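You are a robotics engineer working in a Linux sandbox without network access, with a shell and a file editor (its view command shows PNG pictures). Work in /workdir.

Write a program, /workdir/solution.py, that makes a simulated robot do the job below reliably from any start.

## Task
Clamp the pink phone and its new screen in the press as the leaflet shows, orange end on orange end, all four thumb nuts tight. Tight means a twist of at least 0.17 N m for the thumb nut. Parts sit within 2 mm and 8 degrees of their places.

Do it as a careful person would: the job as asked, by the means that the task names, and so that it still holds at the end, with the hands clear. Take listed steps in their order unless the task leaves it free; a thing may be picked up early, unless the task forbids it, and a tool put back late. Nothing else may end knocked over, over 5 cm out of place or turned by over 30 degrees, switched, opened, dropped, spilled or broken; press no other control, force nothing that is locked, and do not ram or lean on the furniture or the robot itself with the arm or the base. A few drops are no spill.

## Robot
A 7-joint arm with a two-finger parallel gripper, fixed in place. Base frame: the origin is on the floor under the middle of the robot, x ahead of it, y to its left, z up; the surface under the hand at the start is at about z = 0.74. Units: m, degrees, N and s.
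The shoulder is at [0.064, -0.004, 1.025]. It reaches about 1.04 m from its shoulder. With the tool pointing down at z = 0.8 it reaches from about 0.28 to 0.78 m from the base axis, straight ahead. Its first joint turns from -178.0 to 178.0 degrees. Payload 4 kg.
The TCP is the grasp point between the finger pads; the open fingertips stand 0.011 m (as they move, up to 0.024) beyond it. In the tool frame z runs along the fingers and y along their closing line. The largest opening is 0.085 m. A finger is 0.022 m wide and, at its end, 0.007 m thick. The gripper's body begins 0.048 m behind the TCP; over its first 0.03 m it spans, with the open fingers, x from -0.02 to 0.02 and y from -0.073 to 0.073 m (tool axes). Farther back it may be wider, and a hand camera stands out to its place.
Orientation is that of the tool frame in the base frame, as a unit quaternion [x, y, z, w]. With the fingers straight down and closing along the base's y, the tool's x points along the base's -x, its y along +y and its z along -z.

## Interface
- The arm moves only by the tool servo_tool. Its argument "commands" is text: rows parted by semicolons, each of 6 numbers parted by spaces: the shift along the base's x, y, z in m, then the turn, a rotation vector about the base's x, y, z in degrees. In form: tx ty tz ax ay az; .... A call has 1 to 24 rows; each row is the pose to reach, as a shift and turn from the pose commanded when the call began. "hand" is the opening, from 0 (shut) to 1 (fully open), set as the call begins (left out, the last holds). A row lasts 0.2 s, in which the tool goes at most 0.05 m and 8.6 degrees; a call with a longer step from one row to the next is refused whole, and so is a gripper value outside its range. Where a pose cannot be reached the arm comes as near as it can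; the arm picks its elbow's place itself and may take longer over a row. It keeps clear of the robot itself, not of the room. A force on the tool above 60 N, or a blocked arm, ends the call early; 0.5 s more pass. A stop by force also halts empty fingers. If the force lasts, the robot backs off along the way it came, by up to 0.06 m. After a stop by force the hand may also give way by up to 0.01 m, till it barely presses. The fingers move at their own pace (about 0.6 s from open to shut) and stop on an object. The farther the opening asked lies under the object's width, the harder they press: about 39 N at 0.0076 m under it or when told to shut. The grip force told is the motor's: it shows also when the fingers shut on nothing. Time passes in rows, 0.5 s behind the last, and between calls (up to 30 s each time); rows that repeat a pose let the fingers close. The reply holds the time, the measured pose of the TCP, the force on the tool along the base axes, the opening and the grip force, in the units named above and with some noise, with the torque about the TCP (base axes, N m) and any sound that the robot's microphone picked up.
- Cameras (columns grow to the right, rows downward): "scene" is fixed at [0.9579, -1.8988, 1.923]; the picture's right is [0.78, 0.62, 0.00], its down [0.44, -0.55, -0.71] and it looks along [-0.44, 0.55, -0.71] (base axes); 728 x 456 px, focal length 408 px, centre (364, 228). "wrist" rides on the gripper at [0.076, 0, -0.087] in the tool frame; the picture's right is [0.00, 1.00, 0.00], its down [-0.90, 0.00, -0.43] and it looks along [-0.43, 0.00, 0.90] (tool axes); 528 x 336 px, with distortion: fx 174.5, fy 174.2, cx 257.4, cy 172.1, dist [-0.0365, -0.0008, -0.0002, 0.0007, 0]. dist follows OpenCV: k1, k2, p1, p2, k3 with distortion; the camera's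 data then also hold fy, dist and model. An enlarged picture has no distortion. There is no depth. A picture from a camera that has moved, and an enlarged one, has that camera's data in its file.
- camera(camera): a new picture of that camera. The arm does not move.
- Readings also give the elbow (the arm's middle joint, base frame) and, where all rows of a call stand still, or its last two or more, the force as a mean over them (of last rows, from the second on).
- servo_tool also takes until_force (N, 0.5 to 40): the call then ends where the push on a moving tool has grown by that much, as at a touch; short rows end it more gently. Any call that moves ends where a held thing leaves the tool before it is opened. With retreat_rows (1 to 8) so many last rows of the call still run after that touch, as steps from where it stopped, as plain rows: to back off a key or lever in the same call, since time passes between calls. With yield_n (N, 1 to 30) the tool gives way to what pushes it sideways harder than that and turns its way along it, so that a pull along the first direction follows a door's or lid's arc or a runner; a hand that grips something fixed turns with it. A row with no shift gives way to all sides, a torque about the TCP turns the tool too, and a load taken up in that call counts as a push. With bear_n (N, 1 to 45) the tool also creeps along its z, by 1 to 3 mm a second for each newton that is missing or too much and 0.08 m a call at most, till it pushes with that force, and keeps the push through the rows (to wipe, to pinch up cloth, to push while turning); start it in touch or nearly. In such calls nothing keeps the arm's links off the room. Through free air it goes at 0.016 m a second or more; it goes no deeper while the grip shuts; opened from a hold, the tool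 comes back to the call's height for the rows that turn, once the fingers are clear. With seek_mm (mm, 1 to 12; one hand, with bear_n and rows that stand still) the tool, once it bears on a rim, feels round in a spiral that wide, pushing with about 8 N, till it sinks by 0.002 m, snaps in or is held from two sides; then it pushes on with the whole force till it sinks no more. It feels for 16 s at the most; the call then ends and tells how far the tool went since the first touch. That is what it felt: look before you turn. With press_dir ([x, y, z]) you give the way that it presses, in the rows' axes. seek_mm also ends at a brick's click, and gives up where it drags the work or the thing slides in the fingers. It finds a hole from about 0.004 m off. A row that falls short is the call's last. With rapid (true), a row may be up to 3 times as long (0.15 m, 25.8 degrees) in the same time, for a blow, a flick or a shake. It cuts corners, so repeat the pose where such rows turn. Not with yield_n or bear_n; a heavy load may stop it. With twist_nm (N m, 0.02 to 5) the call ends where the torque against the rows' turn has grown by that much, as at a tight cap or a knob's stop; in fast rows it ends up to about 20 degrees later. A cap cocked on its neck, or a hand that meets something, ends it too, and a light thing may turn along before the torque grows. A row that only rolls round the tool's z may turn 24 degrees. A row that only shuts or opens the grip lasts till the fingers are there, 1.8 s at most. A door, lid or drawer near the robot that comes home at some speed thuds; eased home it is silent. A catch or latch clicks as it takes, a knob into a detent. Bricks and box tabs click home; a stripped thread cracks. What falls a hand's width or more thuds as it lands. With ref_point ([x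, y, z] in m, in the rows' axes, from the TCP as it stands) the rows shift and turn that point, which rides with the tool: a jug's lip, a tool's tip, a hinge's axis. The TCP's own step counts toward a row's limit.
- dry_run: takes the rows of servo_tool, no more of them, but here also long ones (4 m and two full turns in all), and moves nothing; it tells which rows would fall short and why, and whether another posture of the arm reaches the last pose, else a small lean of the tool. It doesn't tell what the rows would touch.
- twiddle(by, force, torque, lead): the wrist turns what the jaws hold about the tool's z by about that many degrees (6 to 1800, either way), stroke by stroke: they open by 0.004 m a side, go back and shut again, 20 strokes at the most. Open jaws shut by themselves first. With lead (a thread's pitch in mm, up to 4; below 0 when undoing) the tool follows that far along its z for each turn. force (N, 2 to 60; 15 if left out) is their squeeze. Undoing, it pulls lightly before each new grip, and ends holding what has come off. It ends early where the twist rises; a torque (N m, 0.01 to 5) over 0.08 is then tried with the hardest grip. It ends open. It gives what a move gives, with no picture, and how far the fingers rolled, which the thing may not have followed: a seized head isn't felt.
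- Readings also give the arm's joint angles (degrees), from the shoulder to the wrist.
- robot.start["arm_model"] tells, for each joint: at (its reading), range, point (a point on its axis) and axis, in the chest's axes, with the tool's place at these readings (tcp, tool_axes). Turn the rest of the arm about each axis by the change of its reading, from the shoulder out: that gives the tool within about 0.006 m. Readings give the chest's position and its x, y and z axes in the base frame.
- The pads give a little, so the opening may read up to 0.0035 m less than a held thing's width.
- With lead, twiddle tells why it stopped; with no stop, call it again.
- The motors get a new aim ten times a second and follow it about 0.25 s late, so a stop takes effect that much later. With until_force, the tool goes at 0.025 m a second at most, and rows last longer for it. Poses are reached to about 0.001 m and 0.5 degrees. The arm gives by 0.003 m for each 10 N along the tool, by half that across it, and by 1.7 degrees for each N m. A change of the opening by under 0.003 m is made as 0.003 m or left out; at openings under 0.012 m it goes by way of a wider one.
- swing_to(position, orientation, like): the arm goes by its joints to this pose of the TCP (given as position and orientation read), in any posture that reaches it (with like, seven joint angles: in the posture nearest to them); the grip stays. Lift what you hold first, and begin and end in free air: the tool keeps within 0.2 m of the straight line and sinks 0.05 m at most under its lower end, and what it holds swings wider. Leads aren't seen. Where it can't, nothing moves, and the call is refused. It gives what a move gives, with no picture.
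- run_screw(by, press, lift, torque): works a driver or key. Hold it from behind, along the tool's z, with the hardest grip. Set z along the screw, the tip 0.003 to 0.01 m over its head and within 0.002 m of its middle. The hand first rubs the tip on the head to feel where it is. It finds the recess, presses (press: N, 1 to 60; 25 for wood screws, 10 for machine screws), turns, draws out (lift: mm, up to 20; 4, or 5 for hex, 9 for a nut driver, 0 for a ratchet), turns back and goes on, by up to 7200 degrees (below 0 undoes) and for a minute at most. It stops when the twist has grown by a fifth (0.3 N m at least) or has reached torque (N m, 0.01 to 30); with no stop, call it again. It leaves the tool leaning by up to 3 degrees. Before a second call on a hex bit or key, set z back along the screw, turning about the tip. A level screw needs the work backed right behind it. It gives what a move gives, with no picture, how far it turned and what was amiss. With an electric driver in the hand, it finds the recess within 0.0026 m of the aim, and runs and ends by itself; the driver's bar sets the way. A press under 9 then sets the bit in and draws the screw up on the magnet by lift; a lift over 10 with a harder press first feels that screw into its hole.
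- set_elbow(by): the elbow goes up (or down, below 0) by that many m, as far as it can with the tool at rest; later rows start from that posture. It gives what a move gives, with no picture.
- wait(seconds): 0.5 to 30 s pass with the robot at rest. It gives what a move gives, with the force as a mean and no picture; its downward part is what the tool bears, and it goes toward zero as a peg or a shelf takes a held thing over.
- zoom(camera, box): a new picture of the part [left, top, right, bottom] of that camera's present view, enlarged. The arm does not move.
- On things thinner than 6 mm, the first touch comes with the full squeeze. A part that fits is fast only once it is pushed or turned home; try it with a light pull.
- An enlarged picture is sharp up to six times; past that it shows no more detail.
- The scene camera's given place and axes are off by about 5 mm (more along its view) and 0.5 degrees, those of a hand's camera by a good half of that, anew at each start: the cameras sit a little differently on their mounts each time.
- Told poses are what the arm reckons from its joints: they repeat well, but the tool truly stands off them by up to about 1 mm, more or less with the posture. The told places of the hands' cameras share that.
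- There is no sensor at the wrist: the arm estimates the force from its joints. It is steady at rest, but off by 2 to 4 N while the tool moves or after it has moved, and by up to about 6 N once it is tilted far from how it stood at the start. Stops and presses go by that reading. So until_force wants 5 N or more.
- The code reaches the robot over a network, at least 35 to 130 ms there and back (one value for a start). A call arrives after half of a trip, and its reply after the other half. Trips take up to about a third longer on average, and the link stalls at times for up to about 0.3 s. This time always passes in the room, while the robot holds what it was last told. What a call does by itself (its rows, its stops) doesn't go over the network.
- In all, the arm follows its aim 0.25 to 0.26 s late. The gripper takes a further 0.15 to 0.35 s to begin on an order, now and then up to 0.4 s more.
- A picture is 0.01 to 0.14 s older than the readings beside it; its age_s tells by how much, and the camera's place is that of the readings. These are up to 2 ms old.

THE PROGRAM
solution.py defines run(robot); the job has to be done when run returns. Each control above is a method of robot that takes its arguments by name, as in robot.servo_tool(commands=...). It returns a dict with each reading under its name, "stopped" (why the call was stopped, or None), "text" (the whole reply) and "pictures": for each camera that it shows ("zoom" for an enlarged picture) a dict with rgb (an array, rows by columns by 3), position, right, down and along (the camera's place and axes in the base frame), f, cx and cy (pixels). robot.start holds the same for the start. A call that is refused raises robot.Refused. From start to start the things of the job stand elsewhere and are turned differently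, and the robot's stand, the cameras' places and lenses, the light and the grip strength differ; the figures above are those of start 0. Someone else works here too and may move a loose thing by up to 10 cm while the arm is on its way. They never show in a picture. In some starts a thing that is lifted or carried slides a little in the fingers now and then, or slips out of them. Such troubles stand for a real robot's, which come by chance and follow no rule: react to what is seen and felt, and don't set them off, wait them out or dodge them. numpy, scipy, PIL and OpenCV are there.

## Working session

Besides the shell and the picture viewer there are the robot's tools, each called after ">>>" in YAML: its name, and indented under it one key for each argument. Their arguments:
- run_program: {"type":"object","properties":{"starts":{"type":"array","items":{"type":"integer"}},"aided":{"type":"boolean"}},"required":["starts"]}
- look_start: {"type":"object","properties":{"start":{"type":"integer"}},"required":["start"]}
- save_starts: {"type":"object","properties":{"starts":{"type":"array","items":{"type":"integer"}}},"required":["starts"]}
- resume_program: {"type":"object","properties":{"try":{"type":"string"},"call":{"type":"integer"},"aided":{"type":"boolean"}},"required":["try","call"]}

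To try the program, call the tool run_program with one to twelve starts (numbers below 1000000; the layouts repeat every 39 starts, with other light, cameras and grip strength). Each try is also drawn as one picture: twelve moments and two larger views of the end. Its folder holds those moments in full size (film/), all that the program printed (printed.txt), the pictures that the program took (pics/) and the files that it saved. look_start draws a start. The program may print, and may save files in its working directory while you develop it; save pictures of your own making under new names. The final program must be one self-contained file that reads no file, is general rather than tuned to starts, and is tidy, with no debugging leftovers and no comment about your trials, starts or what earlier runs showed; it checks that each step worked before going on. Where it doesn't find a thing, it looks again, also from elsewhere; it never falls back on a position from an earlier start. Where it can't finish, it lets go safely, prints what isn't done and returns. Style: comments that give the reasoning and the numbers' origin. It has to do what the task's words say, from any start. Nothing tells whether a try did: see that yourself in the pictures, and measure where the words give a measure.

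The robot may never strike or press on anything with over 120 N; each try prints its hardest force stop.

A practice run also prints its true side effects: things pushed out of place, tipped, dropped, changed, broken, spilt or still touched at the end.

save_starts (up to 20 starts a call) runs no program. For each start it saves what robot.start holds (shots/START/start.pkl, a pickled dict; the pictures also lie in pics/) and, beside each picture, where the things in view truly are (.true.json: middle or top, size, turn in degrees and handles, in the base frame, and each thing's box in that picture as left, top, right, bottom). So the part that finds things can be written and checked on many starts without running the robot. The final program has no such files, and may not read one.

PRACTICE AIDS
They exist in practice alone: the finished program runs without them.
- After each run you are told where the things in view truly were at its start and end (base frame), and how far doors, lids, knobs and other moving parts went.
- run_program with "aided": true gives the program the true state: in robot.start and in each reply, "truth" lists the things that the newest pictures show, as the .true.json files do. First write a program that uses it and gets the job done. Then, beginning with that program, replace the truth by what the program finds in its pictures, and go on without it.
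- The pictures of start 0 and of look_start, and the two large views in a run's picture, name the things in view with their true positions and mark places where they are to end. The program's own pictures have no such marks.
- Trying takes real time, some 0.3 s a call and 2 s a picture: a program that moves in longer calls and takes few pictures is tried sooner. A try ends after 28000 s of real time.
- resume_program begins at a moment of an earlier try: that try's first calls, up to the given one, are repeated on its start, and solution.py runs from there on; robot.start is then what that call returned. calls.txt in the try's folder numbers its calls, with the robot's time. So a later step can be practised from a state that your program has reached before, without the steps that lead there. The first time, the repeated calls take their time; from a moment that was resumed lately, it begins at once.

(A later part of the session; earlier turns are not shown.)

View /workdir/out/leaf.png

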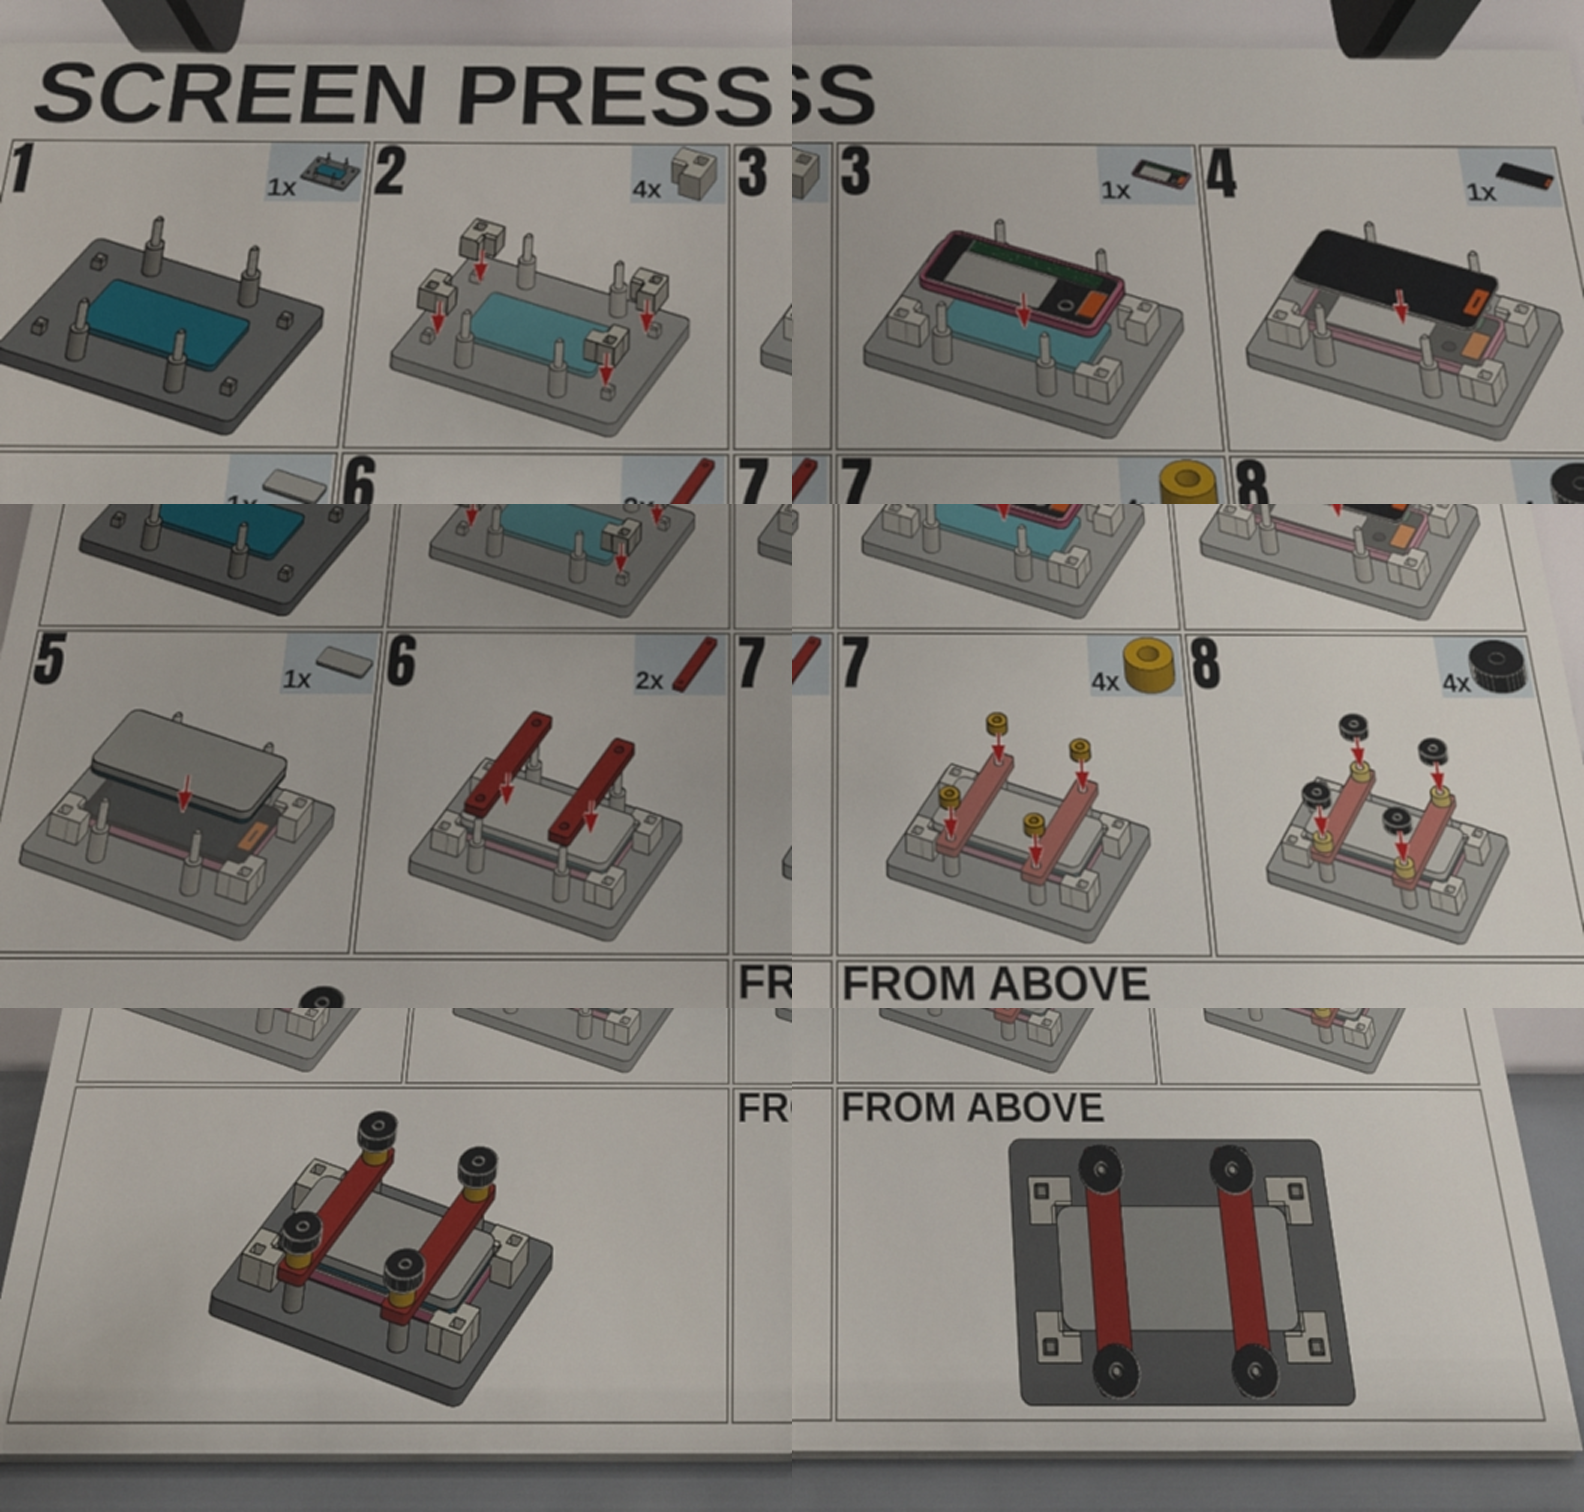

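View /workdir/runs/006_start0/pics/013_zoom.png

```text
The path /workdir/runs/006_start0/pics/013_zoom.png does not exist. Please provide a valid path.
```

```bash
cd /workdir; python3 -c "
import cv2,numpy as np
ims=[cv2.resize(cv2.imread(f'runs/006_start0/pics/{i}.png'),(792,504),interpolation=cv2.INTER_CUBIC) for i in ['013_wrist','014_zoom']]
cv2.imwrite('out/a.png',np.hstack(ims))
"; cat runs/006_start0/pics/014_zoom.json; cat runs/006_start0/calls.txt
```

```text
{"position": [0.3811, 0.4099, 0.9665], "right": [-0.7074, 0.7068, -0.0012], "down": [0.638, 0.6393, 0.429], "along": [0.304, 0.3027, -0.9033], "f": 406.5, "cx": 267.8, "cy": 211.0, "age_s": 0.035}1 1.9 s servo_tool
2 4.4 s servo_tool
3 4.5 s camera
4 4.5 s zoom
5 4.6 s zoom
6 4.6 s zoom
7 4.7 s zoom
8 4.7 s zoom
9 4.8 s zoom
10 7.8 s servo_tool
11 9.1 s servo_tool
12 9.1 s camera
13 9.2 s zoom
```

View /workdir/out/a.png

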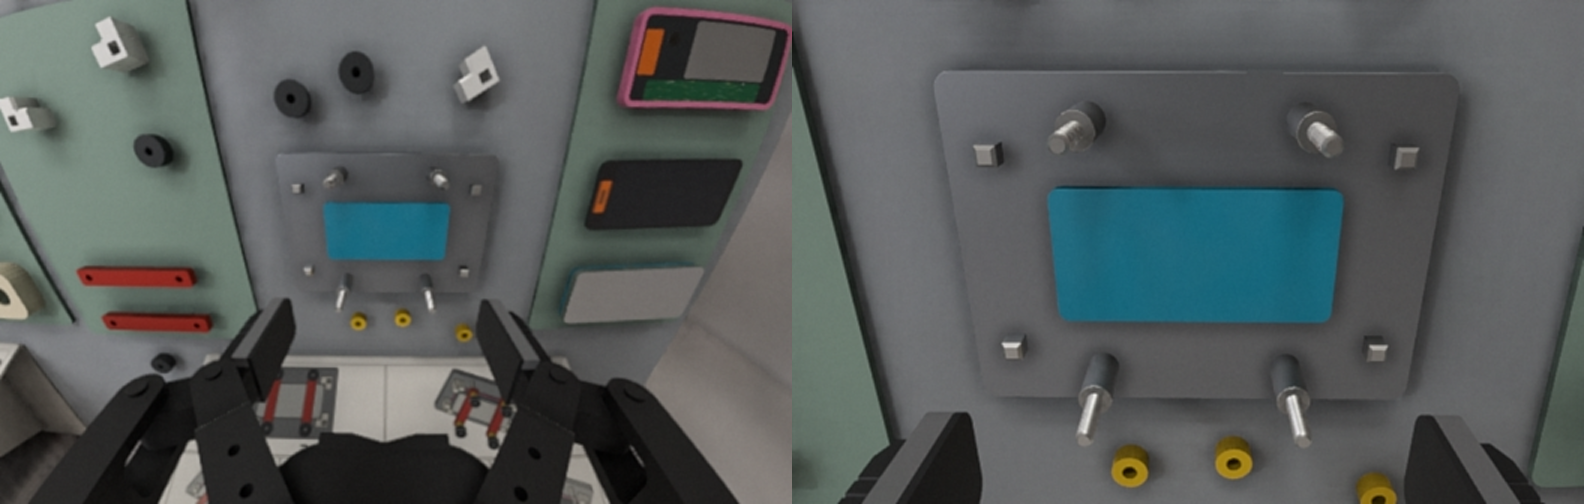

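```bash
cd /workdir; cat > tools/t1.py <<'E'
import json,numpy as np,pickle,cv2
from scipy.spatial.transform import Rotation as Rot
np.set_printoptions(precision=4,suppress=True,linewidth=200)
img=np.full((700,1400,3),255,np.uint8)
def px(w,u): return (int(600+w*1200),int(300-u*1200))
col={'corner block':(200,0,0),'spring buffer':(0,180,220),'thumb nut':(0,0,0)}
for s in range(39):
    d=pickle.load(open(f'shots/{s}/start.pkl','rb'))
    am=d['arm_model']; T=np.array(am['tool_axes']).T; p=d['pictures']['wrist']
    T=Rot.from_quat(d['orientation']).as_matrix()
    C=np.c_[p['right'],p['down'],p['along']]
    th={}
    for c in ['scene','wrist']:
        for t in json.load(open(f'shots/{s}/pics/000_{c}.true.json'))['things']: th[(t['name'],tuple(t['centre']))]=t
    bars=sorted([t for t in th.values() if t['name']=='clamp bar'],key=lambda t:t['centre'][0])
    a=np.array(bars[0]['centre'][:2]);b=np.array(bars[1]['centre'][:2]); y=np.radians(bars[0]['yaw']); W=np.array([np.cos(y),np.sin(y)]);U=np.array([-W[1],W[0]])
    o=a-0.24*W-0.0467*U
    pr=[t for t in th.values() if t['name']=='screen press base']
    far=[];tl=[]
    for t in th.values():
        q=np.array(t['centre'][:2])
        if t['name'] in col:
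            cv2.circle(img,px((q-o)@W,(q-o)@U),10,col[t['name']],2 if t['tilt'] else 1)
            r=np.linalg.norm(q-[.06,0])
            if r>.72 or r<.28: far.append((t['name'][:3],round(r,3)))
            if t['tilt']: tl.append((t['name'][:3],t['tilt']))
        if t['name'] in('open pink phone','pressure plate'): cv2.drawMarker(img,px((q-o)@W,(q-o)@U),(200,0,200))
    print(s,T.T@(p['position']-np.array(d['position'])),(T.T@C)[:,2],'o',o.round(3),[(round((np.array(t['centre'][:2])-o)@W,3).item(),round((np.array(t['centre'][:2])-o)@U,3).item(),t['yaw']) for t in pr],[(a,float(b)) for a,b in far],tl)
cv2.rectangle(img,px(-.086,.062),px(.086,-.062),(0,0,255)); cv2.rectangle(img,px(-.21,.158),px(.21,.35),(0,0,255)); cv2.rectangle(img,px(.135,.132),px(.345,-.168),(0,160,0))
cv2.imwrite('out/a.png',img)
E
python3 tools/t1.py
```

```text
0 [ 0.0764  0.0007 -0.0872] [-0.4298 -0.002   0.903 ] o [0.435 0.463] [] [('spr', 0.726), ('thu', 0.789)] []
1 [ 0.0772 -0.0005 -0.0873] [-0.4308  0.0001  0.9025] o [0.453 0.443] [] [] [('cor', 17)]
2 [ 0.0754  0.0001 -0.0871] [-0.4307  0.0018  0.9025] o [0.418 0.407] [(0.022, 0.002, -45.0)] [] [('cor', 22), ('cor', 16), ('cor', 16)]
3 [ 0.0754  0.0004 -0.0874] [-0.429  -0.002   0.9034] o [0.418 0.478] [(0.022, 0.001, -45.0)] [] [('cor', 16)]
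4 [ 0.0762  0.0007 -0.0877] [-0.4294  0.0023  0.9031] o [0.347 0.549] [] [('thu', 0.728)] [('cor', 14)]
5 [ 0.0772 -0.0004 -0.0874] [-0.4321 -0.0005  0.9019] o [0.488 0.407] [] [('spr', 0.722), ('thu', 0.764)] []
6 [ 0.0769 -0.0002 -0.0872] [-0.4307 -0.0003  0.9025] o [0.418 0.407] [] [('cor', 0.784)] [('thu', 4)]
7 [ 0.077  -0.0009 -0.0867] [-0.4312  0.0008  0.9023] o [0.382 0.443] [] [('spr', 0.747)] []
8 [ 0.0752 -0.     -0.0876] [-0.4286 -0.0002  0.9035] o [0.488 0.407] [] [('cor', 0.872)] [('cor', 24), ('thu', 30)]
9 [ 0.0771  0.0004 -0.0874] [-0.4299 -0.0016  0.9029] o [0.418 0.478] [(0.022, 0.001, -45.0)] [] [('cor', 16), ('thu', 35), ('thu', 24)]
10 [ 0.0775  0.0002 -0.0874] [-0.4307  0.0012  0.9026] o [0.483 0.292] [] [('cor', 0.267), ('spr', 0.237)] [('cor', 16)]
11 [ 0.0757 -0.0005 -0.0871] [-0.4287  0.0015  0.9035] o [0.418 0.336] [] [] [('cor', 12), ('spr', 24), ('thu', 36)]
12 [ 0.0783  0.0005 -0.0868] [-0.4309  0.0002  0.9024] o [0.488 0.407] [] [] []
13 [ 0.0753  0.0001 -0.0876] [-0.4298 -0.0033  0.903 ] o [0.442 0.436] [] [] []
14 [ 0.076  -0.0009 -0.0873] [-0.4297 -0.0008  0.903 ] o [0.453 0.372] [] [('spr', 0.79)] []
15 [ 0.0764 -0.0008 -0.0875] [-0.4294 -0.0007  0.9031] o [0.418 0.407] [] [] []
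16 [ 0.0763  0.0005 -0.0869] [-0.43   -0.0012  0.9028] o [0.453 0.372] [] [('thu', 0.817)] []
17 [ 0.076   0.0011 -0.0873] [-0.4295 -0.0019  0.9031] o [0.453 0.443] [] [] []
18 [ 0.0754  0.0007 -0.0874] [-0.43    0.      0.9028] o [0.488 0.407] [(0.022, 0.002, -45.0)] [('thu', 0.806)] [('thu', 24)]
19 [ 0.0756  0.0001 -0.0873] [-0.4313 -0.0015  0.9023] o [0.583 0.292] [] [] [('thu', 26)]
20 [ 0.0772 -0.0001 -0.087 ] [-0.4306 -0.0004  0.9025] o [0.418 0.478] [(0.022, 0.001, -45.0)] [('cor', 0.73)] [('cor', 13)]
21 [ 0.0755  0.0007 -0.0874] [-0.428  -0.0005  0.9038] o [0.453 0.372] [] [] []
22 [ 0.0753  0.0002 -0.0874] [-0.4307 -0.0008  0.9024] o [0.453 0.372] [] [] []
23 [ 0.0758 -0.0002 -0.0877] [-0.4297 -0.0018  0.903 ] o [0.466 0.376] [] [] []
24 [ 0.0753 -0.0001 -0.0874] [-0.4318 -0.0007  0.9019] o [0.418 0.407] [] [] [('cor', 15), ('thu', 30)]
25 [ 0.0778  0.0004 -0.0877] [-0.43    0.0016  0.9029] o [0.488 0.407] [(0.022, 0.002, -45.0)] [] []
26 [ 0.0754  0.0002 -0.0873] [-0.4303 -0.0003  0.9027] o [0.489 0.407] [] [('thu', 0.778), ('thu', 0.843)] [('cor', 16), ('cor', 13)]
27 [ 0.0751  0.0006 -0.0874] [-0.4295 -0.0016  0.9031] o [0.382 0.372] [] [] []
28 [ 0.0755  0.0003 -0.087 ] [-0.4316 -0.0001  0.902 ] o [0.453 0.372] [] [('cor', 0.734), ('thu', 0.793)] [('spr', 37)]
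29 [ 0.0757 -0.     -0.0874] [-0.4321 -0.0015  0.9018] o [0.456 0.381] [] [('cor', 0.748)] [('cor', 16)]
30 [ 0.0759 -0.0005 -0.0872] [-0.4294  0.0014  0.9032] o [0.429 0.396] [] [('cor', 0.729)] [('cor', 18), ('cor', 15)]
31 [ 0.0766  0.0005 -0.0871] [-0.4315  0.      0.9021] o [0.418 0.478] [(0.022, 0.001, -45.0)] [('cor', 0.747)] []
32 [ 0.0772  0.0004 -0.0874] [-0.4307  0.0004  0.9025] o [0.347 0.407] [] [('cor', 0.741)] [('thu', 3)]
33 [ 0.0772  0.0001 -0.0872] [-0.4276 -0.0008  0.904 ] o [0.206 0.619] [(0.021, 0.001, -45.0)] [] []
34 [ 0.0756 -0.0005 -0.0872] [-0.4308  0.001   0.9024] o [0.423 0.34 ] [] [] [('cor', 21)]
35 [ 0.0769  0.0007 -0.0874] [-0.4308  0.0004  0.9025] o [0.453 0.372] [(0.022, 0.001, -45.0)] [('thu', 0.734)] []
36 [ 0.077  -0.001  -0.0873] [-0.4293 -0.0011  0.9033] o [0.418 0.337] [] [('cor', 0.78)] [('cor', 16), ('cor', 13)]
37 [ 0.0766  0.0009 -0.0877] [-0.4297 -0.0009  0.903 ] o [0.453 0.443] [(0.022, 0.001, -45.0)] [] []
38 [ 0.0772 -0.0004 -0.0872] [-0.4306  0.0035  0.9025] o [0.424 0.399] [(0.012, 0.003, -45.0)] [] []
```

View /workdir/out/a.png

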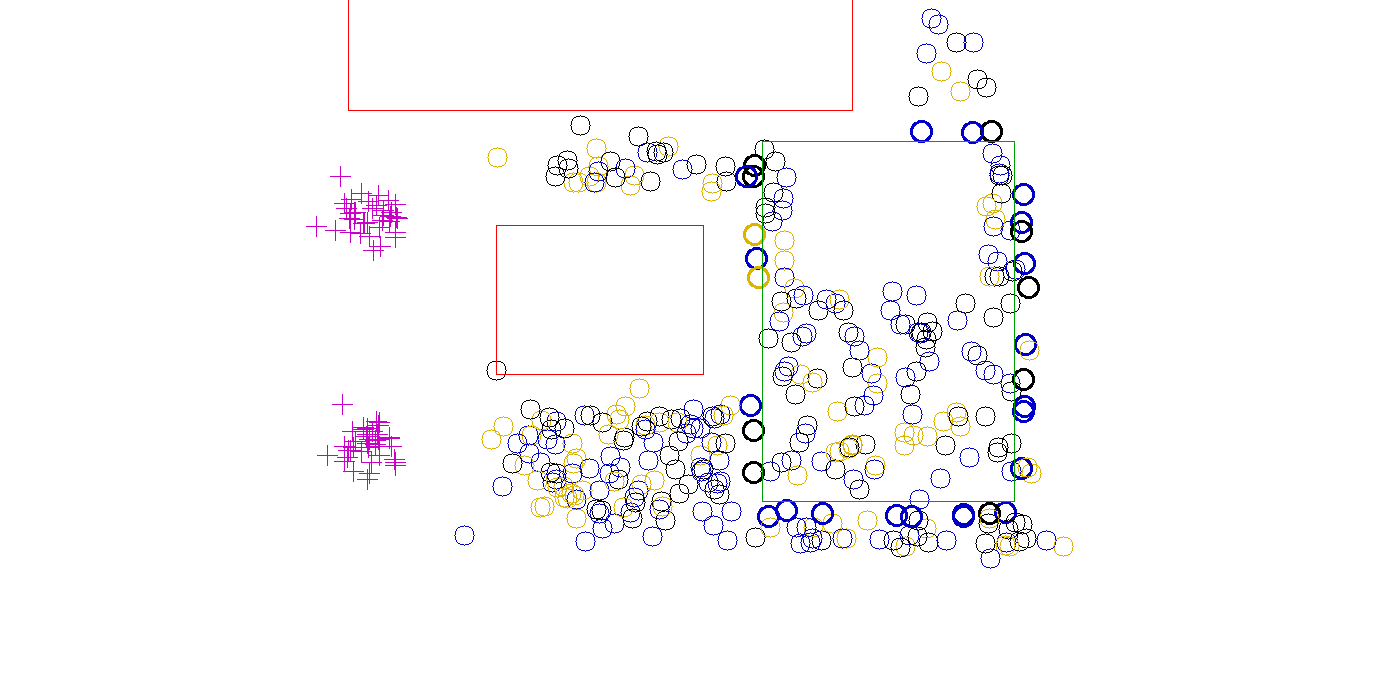

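```bash
cd /workdir; cat > lib0.py <<'E'
import numpy as np, cv2, time, pickle
from scipy.spatial.transform import Rotation as Rot
def down(yaw):
    return Rot.from_euler('z',yaw,degrees=True)*Rot.from_quat([0,1,0,0])
def proj(pic,P):
    d=np.array(P)-pic['position']; z=d@pic['along']
    return pic['f']*(d@pic['right'])/z+pic['cx'], pic['f']*(d@pic['down'])/z+pic['cy'], z
class Arm:
    def __init__(s,robot):
        s.r=robot; s.take(robot.start); s.log=[]
        s.cam=np.array([.076,0,-.087]); s.C=np.array([[0,1,0],[-.9026,0,-.4305],[-.4305,0,.9026]]).T
    def take(s,o):
        s.last=o; s.p=np.array(o['position'],float); s.R=Rot.from_quat(o['orientation']); return o
    def go(s,p,R=None,step=0.045,ang=8.0,hold=0,**kw):
        R=s.R if R is None else R
        p=np.array(p,float)
        while True:
            d=p-s.p; rv=(R*s.R.inv()).as_rotvec(degrees=True)
            n=max(1,int(np.ceil(max(np.linalg.norm(d)/step,np.linalg.norm(rv)/ang))))
            m=min(n,24-hold)
            rows=[np.r_[d,rv]*(i+1)/n for i in range(m)]
            rows+= [rows[-1]]*hold
            o=s.take(s.r.servo_tool(commands=';'.join(' '.join('%.5f'%v for v in r) for r in rows),**kw))
            if o['stopped']:
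                print('stopped',o['stopped']); return o
            if m==n: return o
    def zoom(s,P,half,tag):
        C=s.R.as_matrix()@s.C
        x,y,z=proj(dict(position=s.p+s.R.apply(s.cam),right=C[:,0],down=C[:,1],along=C[:,2],f=174.5,cx=257.4,cy=172.1),P)
        h=max(28,half/z*174.5); w=h*528/336
        o=s.r.zoom(camera='wrist',box=[int(max(0,x-w)),int(max(0,y-h)),int(min(528,x+w)),int(min(336,y+h))])
        s.log.append(dict(tag=tag,pic=o['pictures']['zoom'],p=s.p.copy(),q=s.R.as_quat(),j=s.last['joint angles'],w=s.last['grip_width'],truth=o.get('truth')))
        pickle.dump(s.log,open('log.pkl','wb'))
    def view(s,P,yaw,h,ang):
        # camera h above P, P seen at angle ang from straight down
        R=down(yaw); f=np.array([np.cos(np.radians(yaw)),np.sin(np.radians(yaw)),0])
        c=np.array(P)+[0,0,h]-f*h*np.tan(np.radians(ang))
        o=s.go(c-R.apply(s.cam),R,hold=2); print(np.round(s.p-(c-R.apply(s.cam)),4),o['joint angles'])
E
cat lib0.py > solution.py; cat >> solution.py <<'E'
def run(robot):
    a=Arm(robot)
    P=np.array([.435,.463,.755])
    a.go([.42,.44,1.0],down(-45))
    for yaw in (-45,-90,-135,-180,-225):
        a.view(P,yaw,.2,20); a.zoom(P,.085,'press')
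    for yaw in (-225,-180,-135,-90,-45):
        a.view(P,yaw,.3,0); a.zoom(P,.085,'press')
    W=np.array([.7071,-.7071,0]);U=np.array([.7071,.7071,0])
    for yaw,ang in ((-45,35),(-135,35),(-225,35),(-180,0)):
        Q=P+.071*W-.036*U; a.view(Q,yaw,.19,ang); a.zoom(Q,.02,'peg')
        Q=P+.036*W-.048*U+[0,0,.025]; a.zoom(Q,.03,'stud')
    for name,Q in (('block',[.313,.425,.75]),('nut',[.413,.345,.747]),('buf',[.492,.545,.745])):
        a.go(a.p+[0,0,.05])
        for yaw,ang in ((-180,0),(-225,35),(-135,35),(-45,35),(-90,20)):
            a.view(Q,yaw,.19 if name=='buf' else .16,ang); a.zoom(Q,.02,name)
    for name,Q in (('phone',[.183,.532,.755]),('screen',[.247,.603,.753]),('plate',[.311,.673,.757]),('bar',[.638,.326,.756])):
        a.go([a.p[0],a.p[1],.9])
        for yaw,ang in ((-135,0),(-135,35),(-45,30),(-180,25)):
            a.view(Q,yaw,.2,ang); a.zoom(Q,.06,name)
        a.go([a.p[0],a.p[1],.9],down(-135))
E
```

```text
(no output)
```

>>> run_program:
  starts: [0]
  aided: true

```text
start 0: the program ran to its end; ended at 135 s after 106 calls; force stops 0; side effects: none; picture: runs/007_start0/film.png
truly, at the start (base frame, m): corner block middle [0.369, 0.246, 0.749], turned -1.0 degrees; corner block middle [0.471, 0.237, 0.754], turned 59.0 degrees; corner block middle [0.313, 0.425, 0.749], turned 78.0 degrees; open pink phone middle [0.183, 0.532, 0.755], turned -42.0 degrees; new glass screen middle [0.247, 0.603, 0.753], turned -42.0 degrees; pressure plate middle [0.311, 0.673, 0.757], turned -42.0 degrees; clamp bar middle [0.638, 0.326, 0.756], turned -45.0 degrees; clamp bar middle [0.677, 0.364, 0.756], turned -45.0 degrees; spring buffer middle [0.459, 0.607, 0.745], turned -111.0 degrees; spring buffer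 middle [0.492, 0.545, 0.745], turned -46.0 degrees; spring buffer middle [0.493, 0.136, 0.745], turned 149.0 degrees; spring buffer middle [0.529, 0.516, 0.745], turned -103.0 degrees; thumb nut middle [0.369, 0.367, 0.747], turned 30.0 degrees; thumb nut middle [0.517, 0.288, 0.752], turned -63.0 degrees; thumb nut middle [0.413, 0.345, 0.747], turned -140.0 degrees; thumb nut middle [0.743, 0.395, 0.747], turned 108.0 degrees
truly, at the end (base frame, m): corner block middle [0.369, 0.246, 0.749], turned -1.0 degrees; corner block middle [0.471, 0.237, 0.754], turned 59.0 degrees; corner block middle [0.313, 0.425, 0.749], turned 78.0 degrees; corner block middle [0.565, 0.196, 0.754], turned -41.0 degrees; open pink phone middle [0.183, 0.532, 0.755], turned -42.0 degrees; new glass screen middle [0.247, 0.603, 0.753], turned -42.0 degrees; pressure plate middle [0.311, 0.673, 0.757], turned -42.0 degrees; clamp bar middle [0.638, 0.326, 0.756], turned -45.0 degrees; clamp bar middle [0.677, 0.364, 0.756], turned -45.0 degrees; spring buffer middle [0.459, 0.607, 0.745], turned -111.0 degrees; spring buffer middle [0.492, 0.545, 0.745], turned -46.0 degrees; spring buffer middle [0.493, 0.136, 0.745], turned 149.0 degrees; spring buffer middle [0.529, 0.516, 0.745], turned -103.0 degrees; thumb nut middle [0.369, 0.367, 0.747], turned 30.0 degrees; thumb nut middle [0.517, 0.288, 0.752], turned -63.0 degrees; thumb nut middle [0.413, 0.345, 0.747], turned -140.0 degrees
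2] [46.9, 42.4, 7.2, 58.3, -4.8, 79.7, 94.3]
[ 0.0004  0.0008 -0.0002] [53.5, 43.6, 6.6, 77.5, -5.1, 59.3, 88.8]
[ 0.0002 -0.001  -0.0004] [56.2, 51.8, 27.2, 64.2, -22.8, 68.7, 15.0]
[-0.0001  0.0003  0.0006] [62.8, 50.2, 48.2, 78.7, -38.6, 67.7, -55.3]
[-0.0005  0.0001  0.0003] [74.0, 41.6, 39.7, 91.3, -29.6, 57.9, -25.7]
[ 0.     -0.0005 -0.0011] [92.4, 40.6, 38.8, 102.5, -32.7, 48.7, -37.8]
[0.0001 0.0005 0.0002] [84.5, 46.5, 49.2, 97.2, -41.6, 56.2, -64.8]
[ 0.0004 -0.0008  0.0003] [73.9, 44.8, 26.9, 87.2, -23.0, 53.7, 5.1]
[-0.0002  0.0006  0.0001] [64.6, 40.4, 2.6, 92.1, -2.6, 47.6, 74.2]
[ 0.     -0.0004 -0.0001] [67.6, 38.3, 15.0, 97.9, -13.1, 45.5, 43.5]
[ 0.      0.0003 -0.0004] [76.0, 38.9, 37.6, 106.1, -32.3, 46.1, -21.2]
[ 0.0004 -0.0002  0.0007] [68.6, 47.5, 48.5, 95.2, -41.2, 57.1, -50.9]
[-0.0007 -0.0003 -0.0006] [59.5, 44.9, 26.0, 87.7, -23.0, 52.7, 19.2]
[0.0004 0.0001 0.001 ] [49.2, 39.6, 1.3, 94.3, -1.0, 46.0, 87.3]
[ 0.     -0.0002 -0.0006] [51.3, 38.7, 13.5, 97.7, -12.1, 45.0, 58.1]
[ 0.      0.0004 -0.0005] [69.8, 59.6, 35.9, 51.9, -31.5, 76.5, -41.4]
[-0.0001  0.     -0.    ] [57.0, 67.1, 41.4, 34.9, -37.5, 85.7, -80.0]
[-0.0006 -0.0323 -0.0001] [50.0, 78.4, 39.8, 1.7, -39.8, 99.5, -37.7]
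[-0.001   0.0002 -0.0003] [62.5, 68.5, 31.2, 28.0, -28.9, 86.9, 86.7]
[ 0.0005 -0.0002  0.0009] [60.0, 65.9, 35.2, 35.4, -32.1, 84.2, 49.5]
[ 0.0006  0.     -0.0002] [111.9, 41.8, 50.5, 95.4, -36.6, 60.8, -4.8]
[-0.0002 -0.0002 -0.    ] [95.1, 54.0, 47.4, 67.3, -38.1, 73.6, -4.9]
[-0.0002  0.0005 -0.0005] [95.4, 45.8, 28.4, 75.4, -21.9, 64.1, 70.1]
[-0.0002 -0.0005  0.0003] [105.4, 52.7, 60.0, 81.0, -45.9, 72.3, -41.9]
[ 0.     -0.0003 -0.0008] [100.7, 50.6, 48.6, 76.6, -37.9, 69.6, -4.5]
[ 0.0001 -0.0001  0.0001] [81.3, 66.4, 46.5, 34.7, -41.8, 88.3, -12.2]
[ 0.     -0.0003  0.0002] [87.8, 57.9, 33.1, 50.8, -28.0, 77.7, 72.9]
[-0.0004 -0.0001 -0.0001] [92.4, 61.4, 57.7, 56.8, -48.3, 82.1, -47.1]
[ 0.      0.0002 -0.0007] [89.1, 60.7, 48.8, 51.1, -41.4, 82.0, -8.1]
[-0.0424 -0.0433 -0.    ] [70.6, 76.5, 58.6, 2.1, -58.1, 101.9, -24.0]
[ 0.0211 -0.0206 -0.001 ] [71.4, 76.8, 67.2, 1.5, -66.7, 101.9, 1.3]
[-0.0009 -0.0024 -0.0006] [69.8, 76.8, 81.4, 1.6, -80.9, 102.4, -67.9]
[-0.0003 -0.0005 -0.0002] [54.5, 58.3, 63.0, 70.2, -50.5, 79.4, 48.7]
[-0.0049 -0.0042 -0.0006] [32.3, 76.5, 57.8, 3.1, -57.1, 101.9, 15.5]
[-0.0003 -0.0001  0.0005] [48.4, 60.7, 46.7, 49.7, -39.9, 82.0, 120.7]
[ 0.0007 -0.0003  0.0004] [43.9, 67.9, 62.1, 39.0, -55.3, 91.3, -9.9]
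```

```bash
cd /workdir; ls runs/007_start0; cp runs/007_start0/log.pkl out/geo0.pkl; python3 -c "
import cv2,numpy as np,pickle
L=pickle.load(open('out/geo0.pkl','rb'))
print([(i,l['tag']) for i,l in enumerate(L)])
ims=[cv2.resize(L[i]['pic']['rgb'][:,:,::-1],(528,336)) for i in [10,11,17,18,19,20,23,24,28,29,34,38]]
cv2.imwrite('out/a.png',np.vstack([np.hstack(ims[i:i+3]) for i in range(0,12,3)]))
"
```

```text
calls.txt
film
film.png
log.pkl
pics
printed.txt
solution.py
[(0, 'press'), (1, 'press'), (2, 'press'), (3, 'press'), (4, 'press'), (5, 'press'), (6, 'press'), (7, 'press'), (8, 'press'), (9, 'press'), (10, 'peg'), (11, 'stud'), (12, 'peg'), (13, 'stud'), (14, 'peg'), (15, 'stud'), (16, 'peg'), (17, 'stud'), (18, 'block'), (19, 'block'), (20, 'block'), (21, 'block'), (22, 'block'), (23, 'nut'), (24, 'nut'), (25, 'nut'), (26, 'nut'), (27, 'nut'), (28, 'buf'), (29, 'buf'), (30, 'buf'), (31, 'buf'), (32, 'buf'), (33, 'phone'), (34, 'phone'), (35, 'phone'), (36, 'phone'), (37, 'screen'), (38, 'screen'), (39, 'screen'), (40, 'screen'), (41, 'plate'), (42, 'plate'), (43, 'plate'), (44, 'plate'), (45, 'bar'), (46, 'bar'), (47, 'bar'), (48, 'bar')]
```

View /workdir/out/a.png

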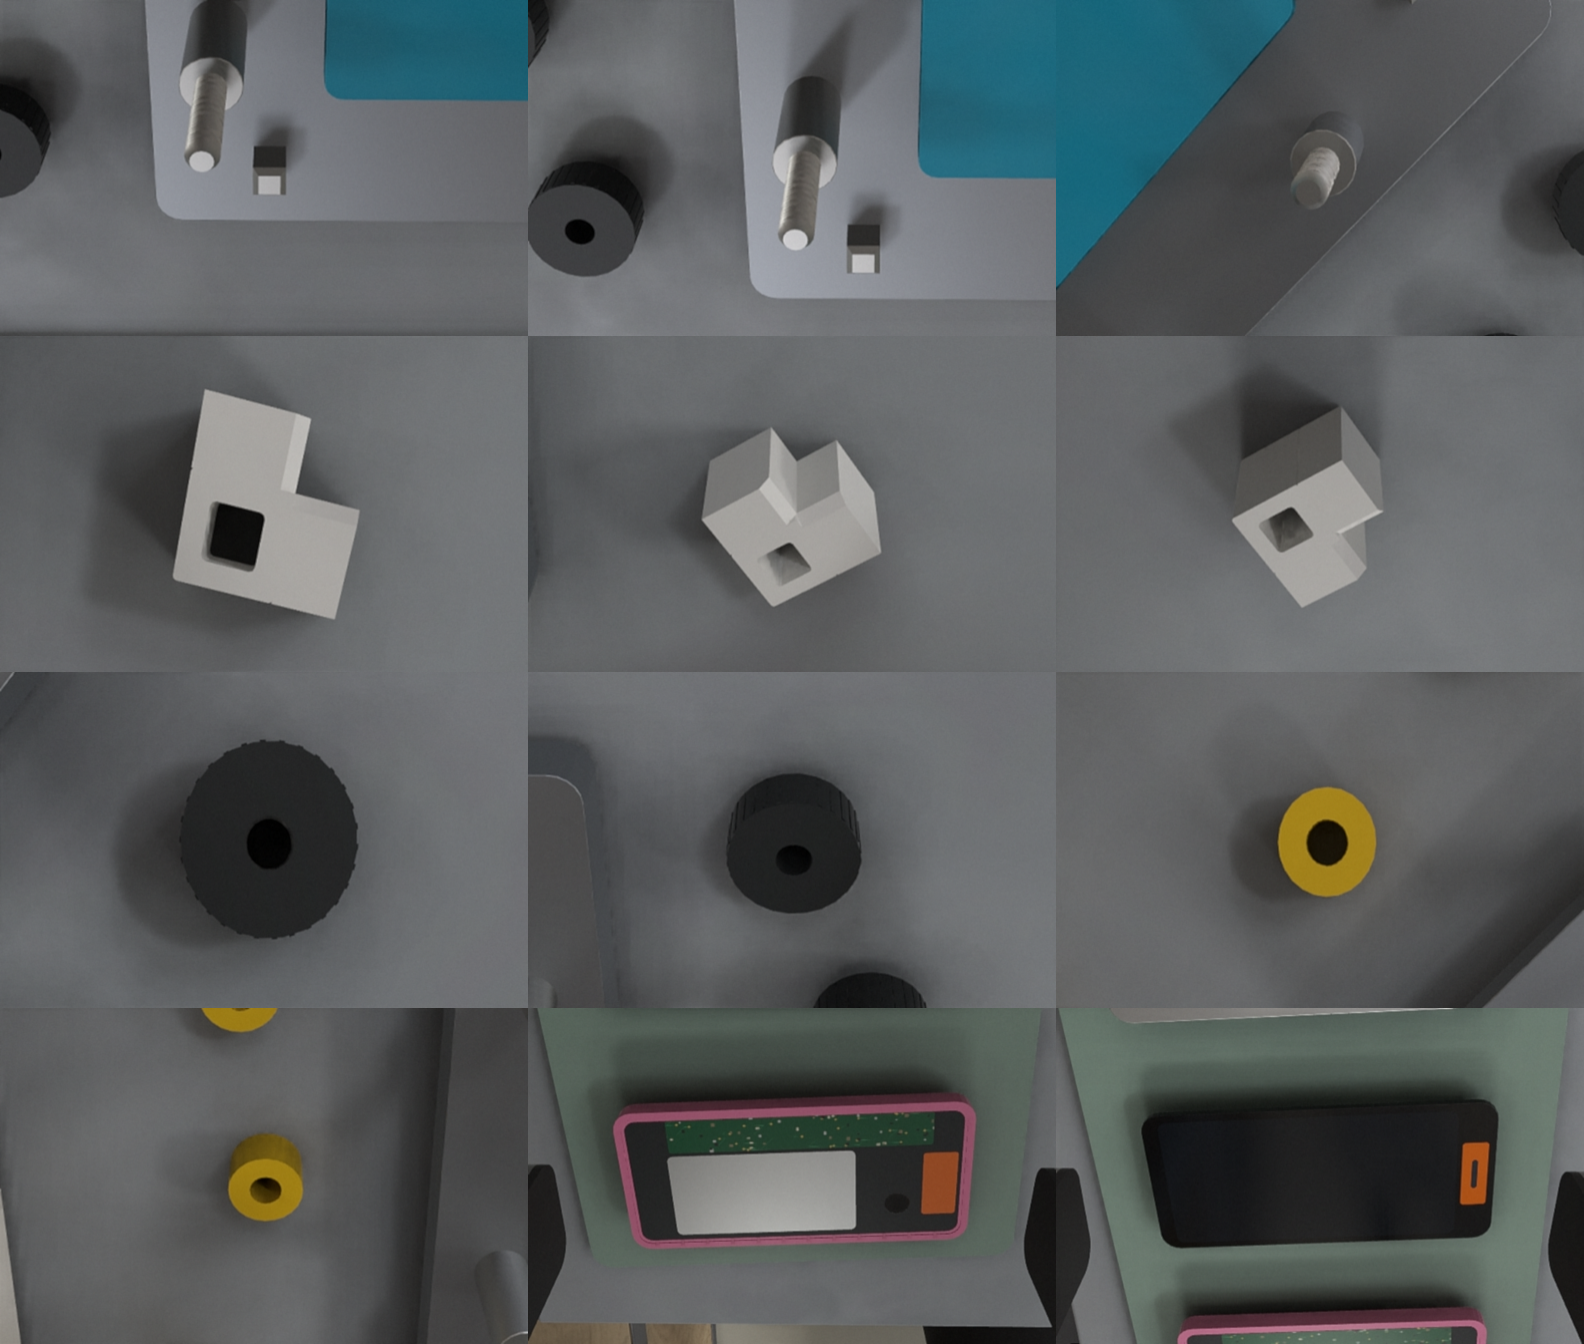

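```bash
cd /workdir; cat > tools/geo.py <<'E'
import numpy as np,cv2,pickle
from scipy.spatial.transform import Rotation as Rot
np.set_printoptions(precision=4,suppress=True,linewidth=200)
def ortho(M):
    u,_,v=np.linalg.svd(M); return u@v
class V:
    def __init__(s,pic):
        s.rgb=pic['rgb']; s.img=cv2.GaussianBlur(pic['rgb'].astype(np.float32),(0,0),.7)
        s.p0=np.array(pic['position']); s.R0=ortho(np.c_[pic['right'],pic['down'],pic['along']]); s.f=pic['f']; s.c=np.array([pic['cx'],pic['cy']])-.5
    def pose(s,e): return s.p0+s.R0@e[:3], s.R0@Rot.from_rotvec(e[3:6]).as_matrix()
    def proj(s,P,e):
        p,R=s.pose(e); q=(P-p)@R; return q[:,:2]/q[:,2:]*s.f*(1+(e[6] if len(e)>6 else 0))+s.c
    def back(s,uv,z,e):
        p,R=s.pose(e); d=np.c_[(np.array(uv)-s.c)/s.f,np.ones(len(uv))]@R.T; return p+d*((z-p[2])/d[:,2:])
def rrect(a,b,r,z,n=24,m=3):
    P=[];T=[]
    for k,(sx,sy) in enumerate([(1,1),(-1,1),(-1,-1),(1,-1)]):
        for t in (np.arange(m)+.5)/max(m,1):
            an=(k+t)*np.pi/2; P.append([sx*(a-r)+r*np.cos(an),sy*(b-r)+r*np.sin(an),z]);T.append([-np.sin(an),np.cos(an),0])
        for t in np.linspace(-.9,.9,n):
            if k%2==0: P.append([t*(a-r),sy*b,z]);T.append([-sy,0,0])
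            else: P.append([sx*a,t*(b-r),z]);T.append([0,sx,0])
    return np.array(P),np.array(T,float)
def circ(r,z,n=24):
    an=np.arange(n)*2*np.pi/n
    return np.c_[r*np.cos(an),r*np.sin(an),np.full(n,z)],np.c_[-np.sin(an),np.cos(an),0*an]
def seg(a,b,n=8):
    a=np.array(a,float);b=np.array(b,float);t=np.linspace(.15,.85,n)[:,None]
    return a+(b-a)*t,np.tile((b-a)/np.linalg.norm(b-a),(n,1))
def measure(v,uv,t,reach):
    n=np.c_[t[:,1],-t[:,0]]; s=np.arange(-reach-1,reach+1.01,.5)
    G=uv[:,None,None]+n[:,None,None]*s[None,:,None,None]+t[:,None,None]*np.array([-1.5,0,1.5])[None,None,:,None]
    G=G.reshape(len(uv),-1,2).astype(np.float32)
    I=cv2.remap(v.img,G[...,0],G[...,1],cv2.INTER_LINEAR,borderMode=cv2.BORDER_REPLICATE).reshape(len(uv),len(s),3,3).mean(2)
    g=np.linalg.norm(I[:,2:]-I[:,:-2],axis=2); s=s[1:-1]
    k=np.clip((g*np.exp(-.5*(s/reach)**2)).argmax(1),1,len(s)-2); i=np.arange(len(uv))
    a,b,c=g[i,k-1],g[i,k],g[i,k+1]; d=s[k]+.5*np.clip(.5*(a-c)/np.minimum(a-2*b+c,-1e-6),-1,1)
    ok=(uv>3).all(1)&(uv[:,0]<v.img.shape[1]-4)&(uv[:,1]<v.img.shape[0]-4)
    return uv+n*d[:,None],n,np.clip((b-2)/8,0,1)*ok
def fit(views,model,x,free,reaches,prior=None):
    keys=list(free)
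    def allp(x):
        out=[]
        for i,v in enumerate(views):
            e=np.array([x[k] for k in ('ex','ey','ez','rx','ry','rz','ef')])
            if 'd%d_0'%i in x: e[:3]+=[x['d%d_%d'%(i,k)] for k in range(3)]
            P,T,w=model(x,v.pose(e)[0]); uv=v.proj(P,e); t=v.proj(P+1e-4*T,e)-uv
            out.append((uv,t/np.linalg.norm(t,axis=1)[:,None],w))
        return out
    for reach in reaches:
        A=allp(x); M=[measure(v,a[0],a[1],reach) for v,a in zip(views,A)]
        tg=np.vstack([m[0] for m in M]);n=np.vstack([m[1] for m in M]);w0=np.concatenate([m[2]*a[2] for m,a in zip(M,A)])
        res=lambda x:((np.vstack([a[0] for a in allp(x)])-tg)*n).sum(1)
        r=res(x); J=np.stack([(res({**x,k:x[k]+1e-5})-r)/1e-5 for k in keys],1)
        d=np.zeros(len(keys)); Pm=np.array([1/(prior or {}).get(k,1)**2 for k in keys]); x0=np.array([x[k] if k in (prior or {}) else 0 for k in keys])
        for it in range(5):
            rr=r+J@d; w=w0/(1+(rr/(reach/4))**2)
            d=-np.linalg.solve(J.T@(J*w[:,None])+np.diag(Pm),J.T@(w*r)+Pm*x0)
        x={**x,**{k:x[k]+dd for k,dd in zip(keys,d)}}
    print('median res',np.median(np.abs(rr[w0>.5])))
    return x,allp(x)
def draw(views,A,idx,fn,sc=1):
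    ims=[]
    for i in idx:
        im=cv2.resize(views[i].rgb[:,:,::-1],None,fx=sc,fy=sc,interpolation=cv2.INTER_CUBIC).copy()
        for (u,v),w in zip(A[i][0],A[i][2]):
            if w>0: cv2.circle(im,(int(((u+.5)*sc-.5)*16),int(((v+.5)*sc-.5)*16)),12,(0,0,255),-1,cv2.LINE_AA,4)
        ims.append(cv2.resize(im,(int(528*sc),int(336*sc))))
    k=3 if sc==1 else 2
    while len(ims)%k: ims.append(ims[0]*0)
    cv2.imwrite(fn,np.vstack([np.hstack(ims[i:i+k]) for i in range(0,len(ims),k)]))
def place(x,parts):
    R=Rot.from_euler('z',x['yaw']).as_matrix()
    return np.vstack([p[0] for p in parts])@R.T+[x['x'],x['y'],x['z']],np.vstack([p[1] for p in parts])@R.T,np.concatenate([np.broadcast_to(p[2] if len(p)>2 else 1.,len(p[0])) for p in parts])
def local(x,c): return Rot.from_euler('z',x['yaw']).inv().apply(c-[x['x'],x['y'],x['z']])
def show(x): print({k:round(float(v)*1000,2) for k,v in x.items() if not k.startswith('d')})
def facing(PT,c,sign=1):
    P,T=PT; N=np.c_[T[:,1],-T[:,0],0*T[:,0]]; d=c-P; return P,T,1.*(sign*(N*d).sum(1)/np.linalg.norm(d,axis=1)>.02)
def sides(cx,cy,r,z0,z1,c,n=8):
    d=c[:2]-[cx,cy]; a=np.arctan2(d[1],d[0]); b=np.arccos(min(1,r/np.linalg.norm(d)))
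    return [seg([cx+r*np.cos(a+s*b),cy+r*np.sin(a+s*b),z0],[cx+r*np.cos(a+s*b),cy+r*np.sin(a+s*b),z1],n)+(1.*(np.linalg.norm(d)>.03),) for s in(1,-1)]
E
cat > tools/g1.py <<'E'
import sys; sys.path.insert(0,'tools')
from geo import *
L=pickle.load(open('out/geo0.pkl','rb'))
views=[V(l['pic']) for l in L[:18]]
x=dict(ex=0,ey=0,ez=0,rx=0,ry=0,rz=0,ef=0,x=.435,y=.463,z=.75,yaw=-np.pi/4,a=.05,b=.024,r=.004,h=.002,A=.086,B=.062,R=.006,
   px=.0705,py=.0375,pz=.007,pa=.002,sx=.036,sy=.048,sz=.053,sr=.002,cz=.024,cr=.006,tr=.003)
def m1(x,c):
    return place(x,[facing(rrect(x['a'],x['b'],x['r'],x['h']),local(x,c),-1)[:2],rrect(x['A'],x['B'],x['R'],0)])
cal=['ex','ey','ez','rx','ry','rz','x','y','z','yaw']
x,A=fit(views[:10],m1,x,cal+['a','b'],[16,12,8,8,5,5,3,3])
x,A=fit(views[:10],m1,x,cal+['a','b','h','r','R'],[4,3,3]);show(x)
def m2(x,c):
    c=local(x,c)
    parts=[facing(rrect(x['a'],x['b'],x['r'],x['h']),c,-1),rrect(x['A'],x['B'],x['R'],0)]
    for i in(1,-1):
        for j in (1,-1):
            P,T=rrect(x['pa'],x['pa'],0,x['pz'],3,0); parts.append((P+[i*x['px'],j*x['py'],0],T))
            o=np.array([i*x['sx'],j*x['sy'],0])
            P,T=circ(x['sr'],x['sz'],12); parts.append((P+o,T))
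            P,T=circ(x['cr'],x['cz'],16); parts.append((P+o,T))
            parts+=sides(o[0],o[1],x['tr'],x['cz']+.005,x['sz'],c)+sides(o[0],o[1],x['cr'],0,x['cz'],c)
    return place(x,parts)
x,A=fit(views,m2,x,['px','py','pz','sx','sy','sz','cz'],[10,8,6,4]);show(x)
for i in range(18):
    for k in range(3): x['d%d_%d'%(i,k)]=0.
dk=[k for k in x if k[0]=='d']
x,A=fit(views,m2,x,cal+['a','b','h','px','py','pz','sx','sy','sz','cz','pa','sr','cr','tr']+dk,[4,3,3,2],{k:.00003 for k in dk});show(x)
print(np.array([x[k] for k in dk]).reshape(-1,3).T*1000)
draw(views,A,[0,7,11,15],'out/a.png',1.5)
pickle.dump(x,open('out/cal0.pkl','wb'))
E
python3 tools/g1.py
```

```text
median res 0.32055310265916664
median res 0.2117648383194311
{'ex': 0.38, 'ey': 7.39, 'ez': -11.41, 'rx': 3.7, 'ry': -4.29, 'rz': -4.94, 'ef': 0.0, 'x': 434.81, 'y': 463.25, 'z': 768.26, 'yaw': -786.92, 'a': 50.93, 'b': 24.95, 'r': 4.47, 'h': 5.11, 'A': 86.0, 'B': 62.0, 'R': 6.69, 'px': 70.5, 'py': 37.5, 'pz': 7.0, 'pa': 2.0, 'sx': 36.0, 'sy': 48.0, 'sz': 53.0, 'sr': 2.0, 'cz': 24.0, 'cr': 6.0, 'tr': 3.0}
median res 0.42961390230443225
{'ex': 0.38, 'ey': 7.39, 'ez': -11.41, 'rx': 3.7, 'ry': -4.29, 'rz': -4.94, 'ef': 0.0, 'x': 434.81, 'y': 463.25, 'z': 768.26, 'yaw': -786.92, 'a': 50.93, 'b': 24.95, 'r': 4.47, 'h': 5.11, 'A': 86.0, 'B': 62.0, 'R': 6.69, 'px': 69.2, 'py': 36.17, 'pz': 9.72, 'pa': 2.0, 'sx': 35.86, 'sy': 46.83, 'sz': 49.45, 'sr': 2.0, 'cz': 25.06, 'cr': 6.0, 'tr': 3.0}
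median res 0.29665548729628827
{'ex': 0.24, 'ey': 4.98, 'ez': -5.83, 'rx': 4.55, 'ry': -3.32, 'rz': -6.21, 'ef': 0.0, 'x': 434.82, 'y': 463.31, 'z': 762.03, 'yaw': -785.55, 'a': 50.99, 'b': 24.99, 'r': 4.47, 'h': 5.01, 'A': 86.0, 'B': 62.0, 'R': 6.69, 'px': 69.23, 'py': 36.33, 'pz': 9.86, 'pa': 2.4, 'sx': 35.87, 'sy': 46.88, 'sz': 49.69, 'sr': 1.98, 'cz': 25.18, 'cr': 5.93, 'tr': 2.98}
[[-0.0473 -0.0279  0.0321 -0.0058  0.0161 -0.0569  0.0105 -0.0348  0.0318  0.0566 -0.0234 -0.0285  0.0289  0.029  -0.0015  0.0081  0.0132 -0.0001]
 [-0.0185 -0.0056 -0.0124  0.0147 -0.0056  0.0192  0.0141 -0.0221 -0.0049 -0.0323  0.0291  0.0185 -0.0022 -0.0032  0.0108  0.0068 -0.0026 -0.0038]
 [-0.002   0.0014  0.0133  0.0124 -0.0048  0.0137  0.0092 -0.0105  0.0038 -0.0184 -0.0066 -0.0057  0.0019  0.0023 -0.0032 -0.0039 -0.0025 -0.0004]]
```

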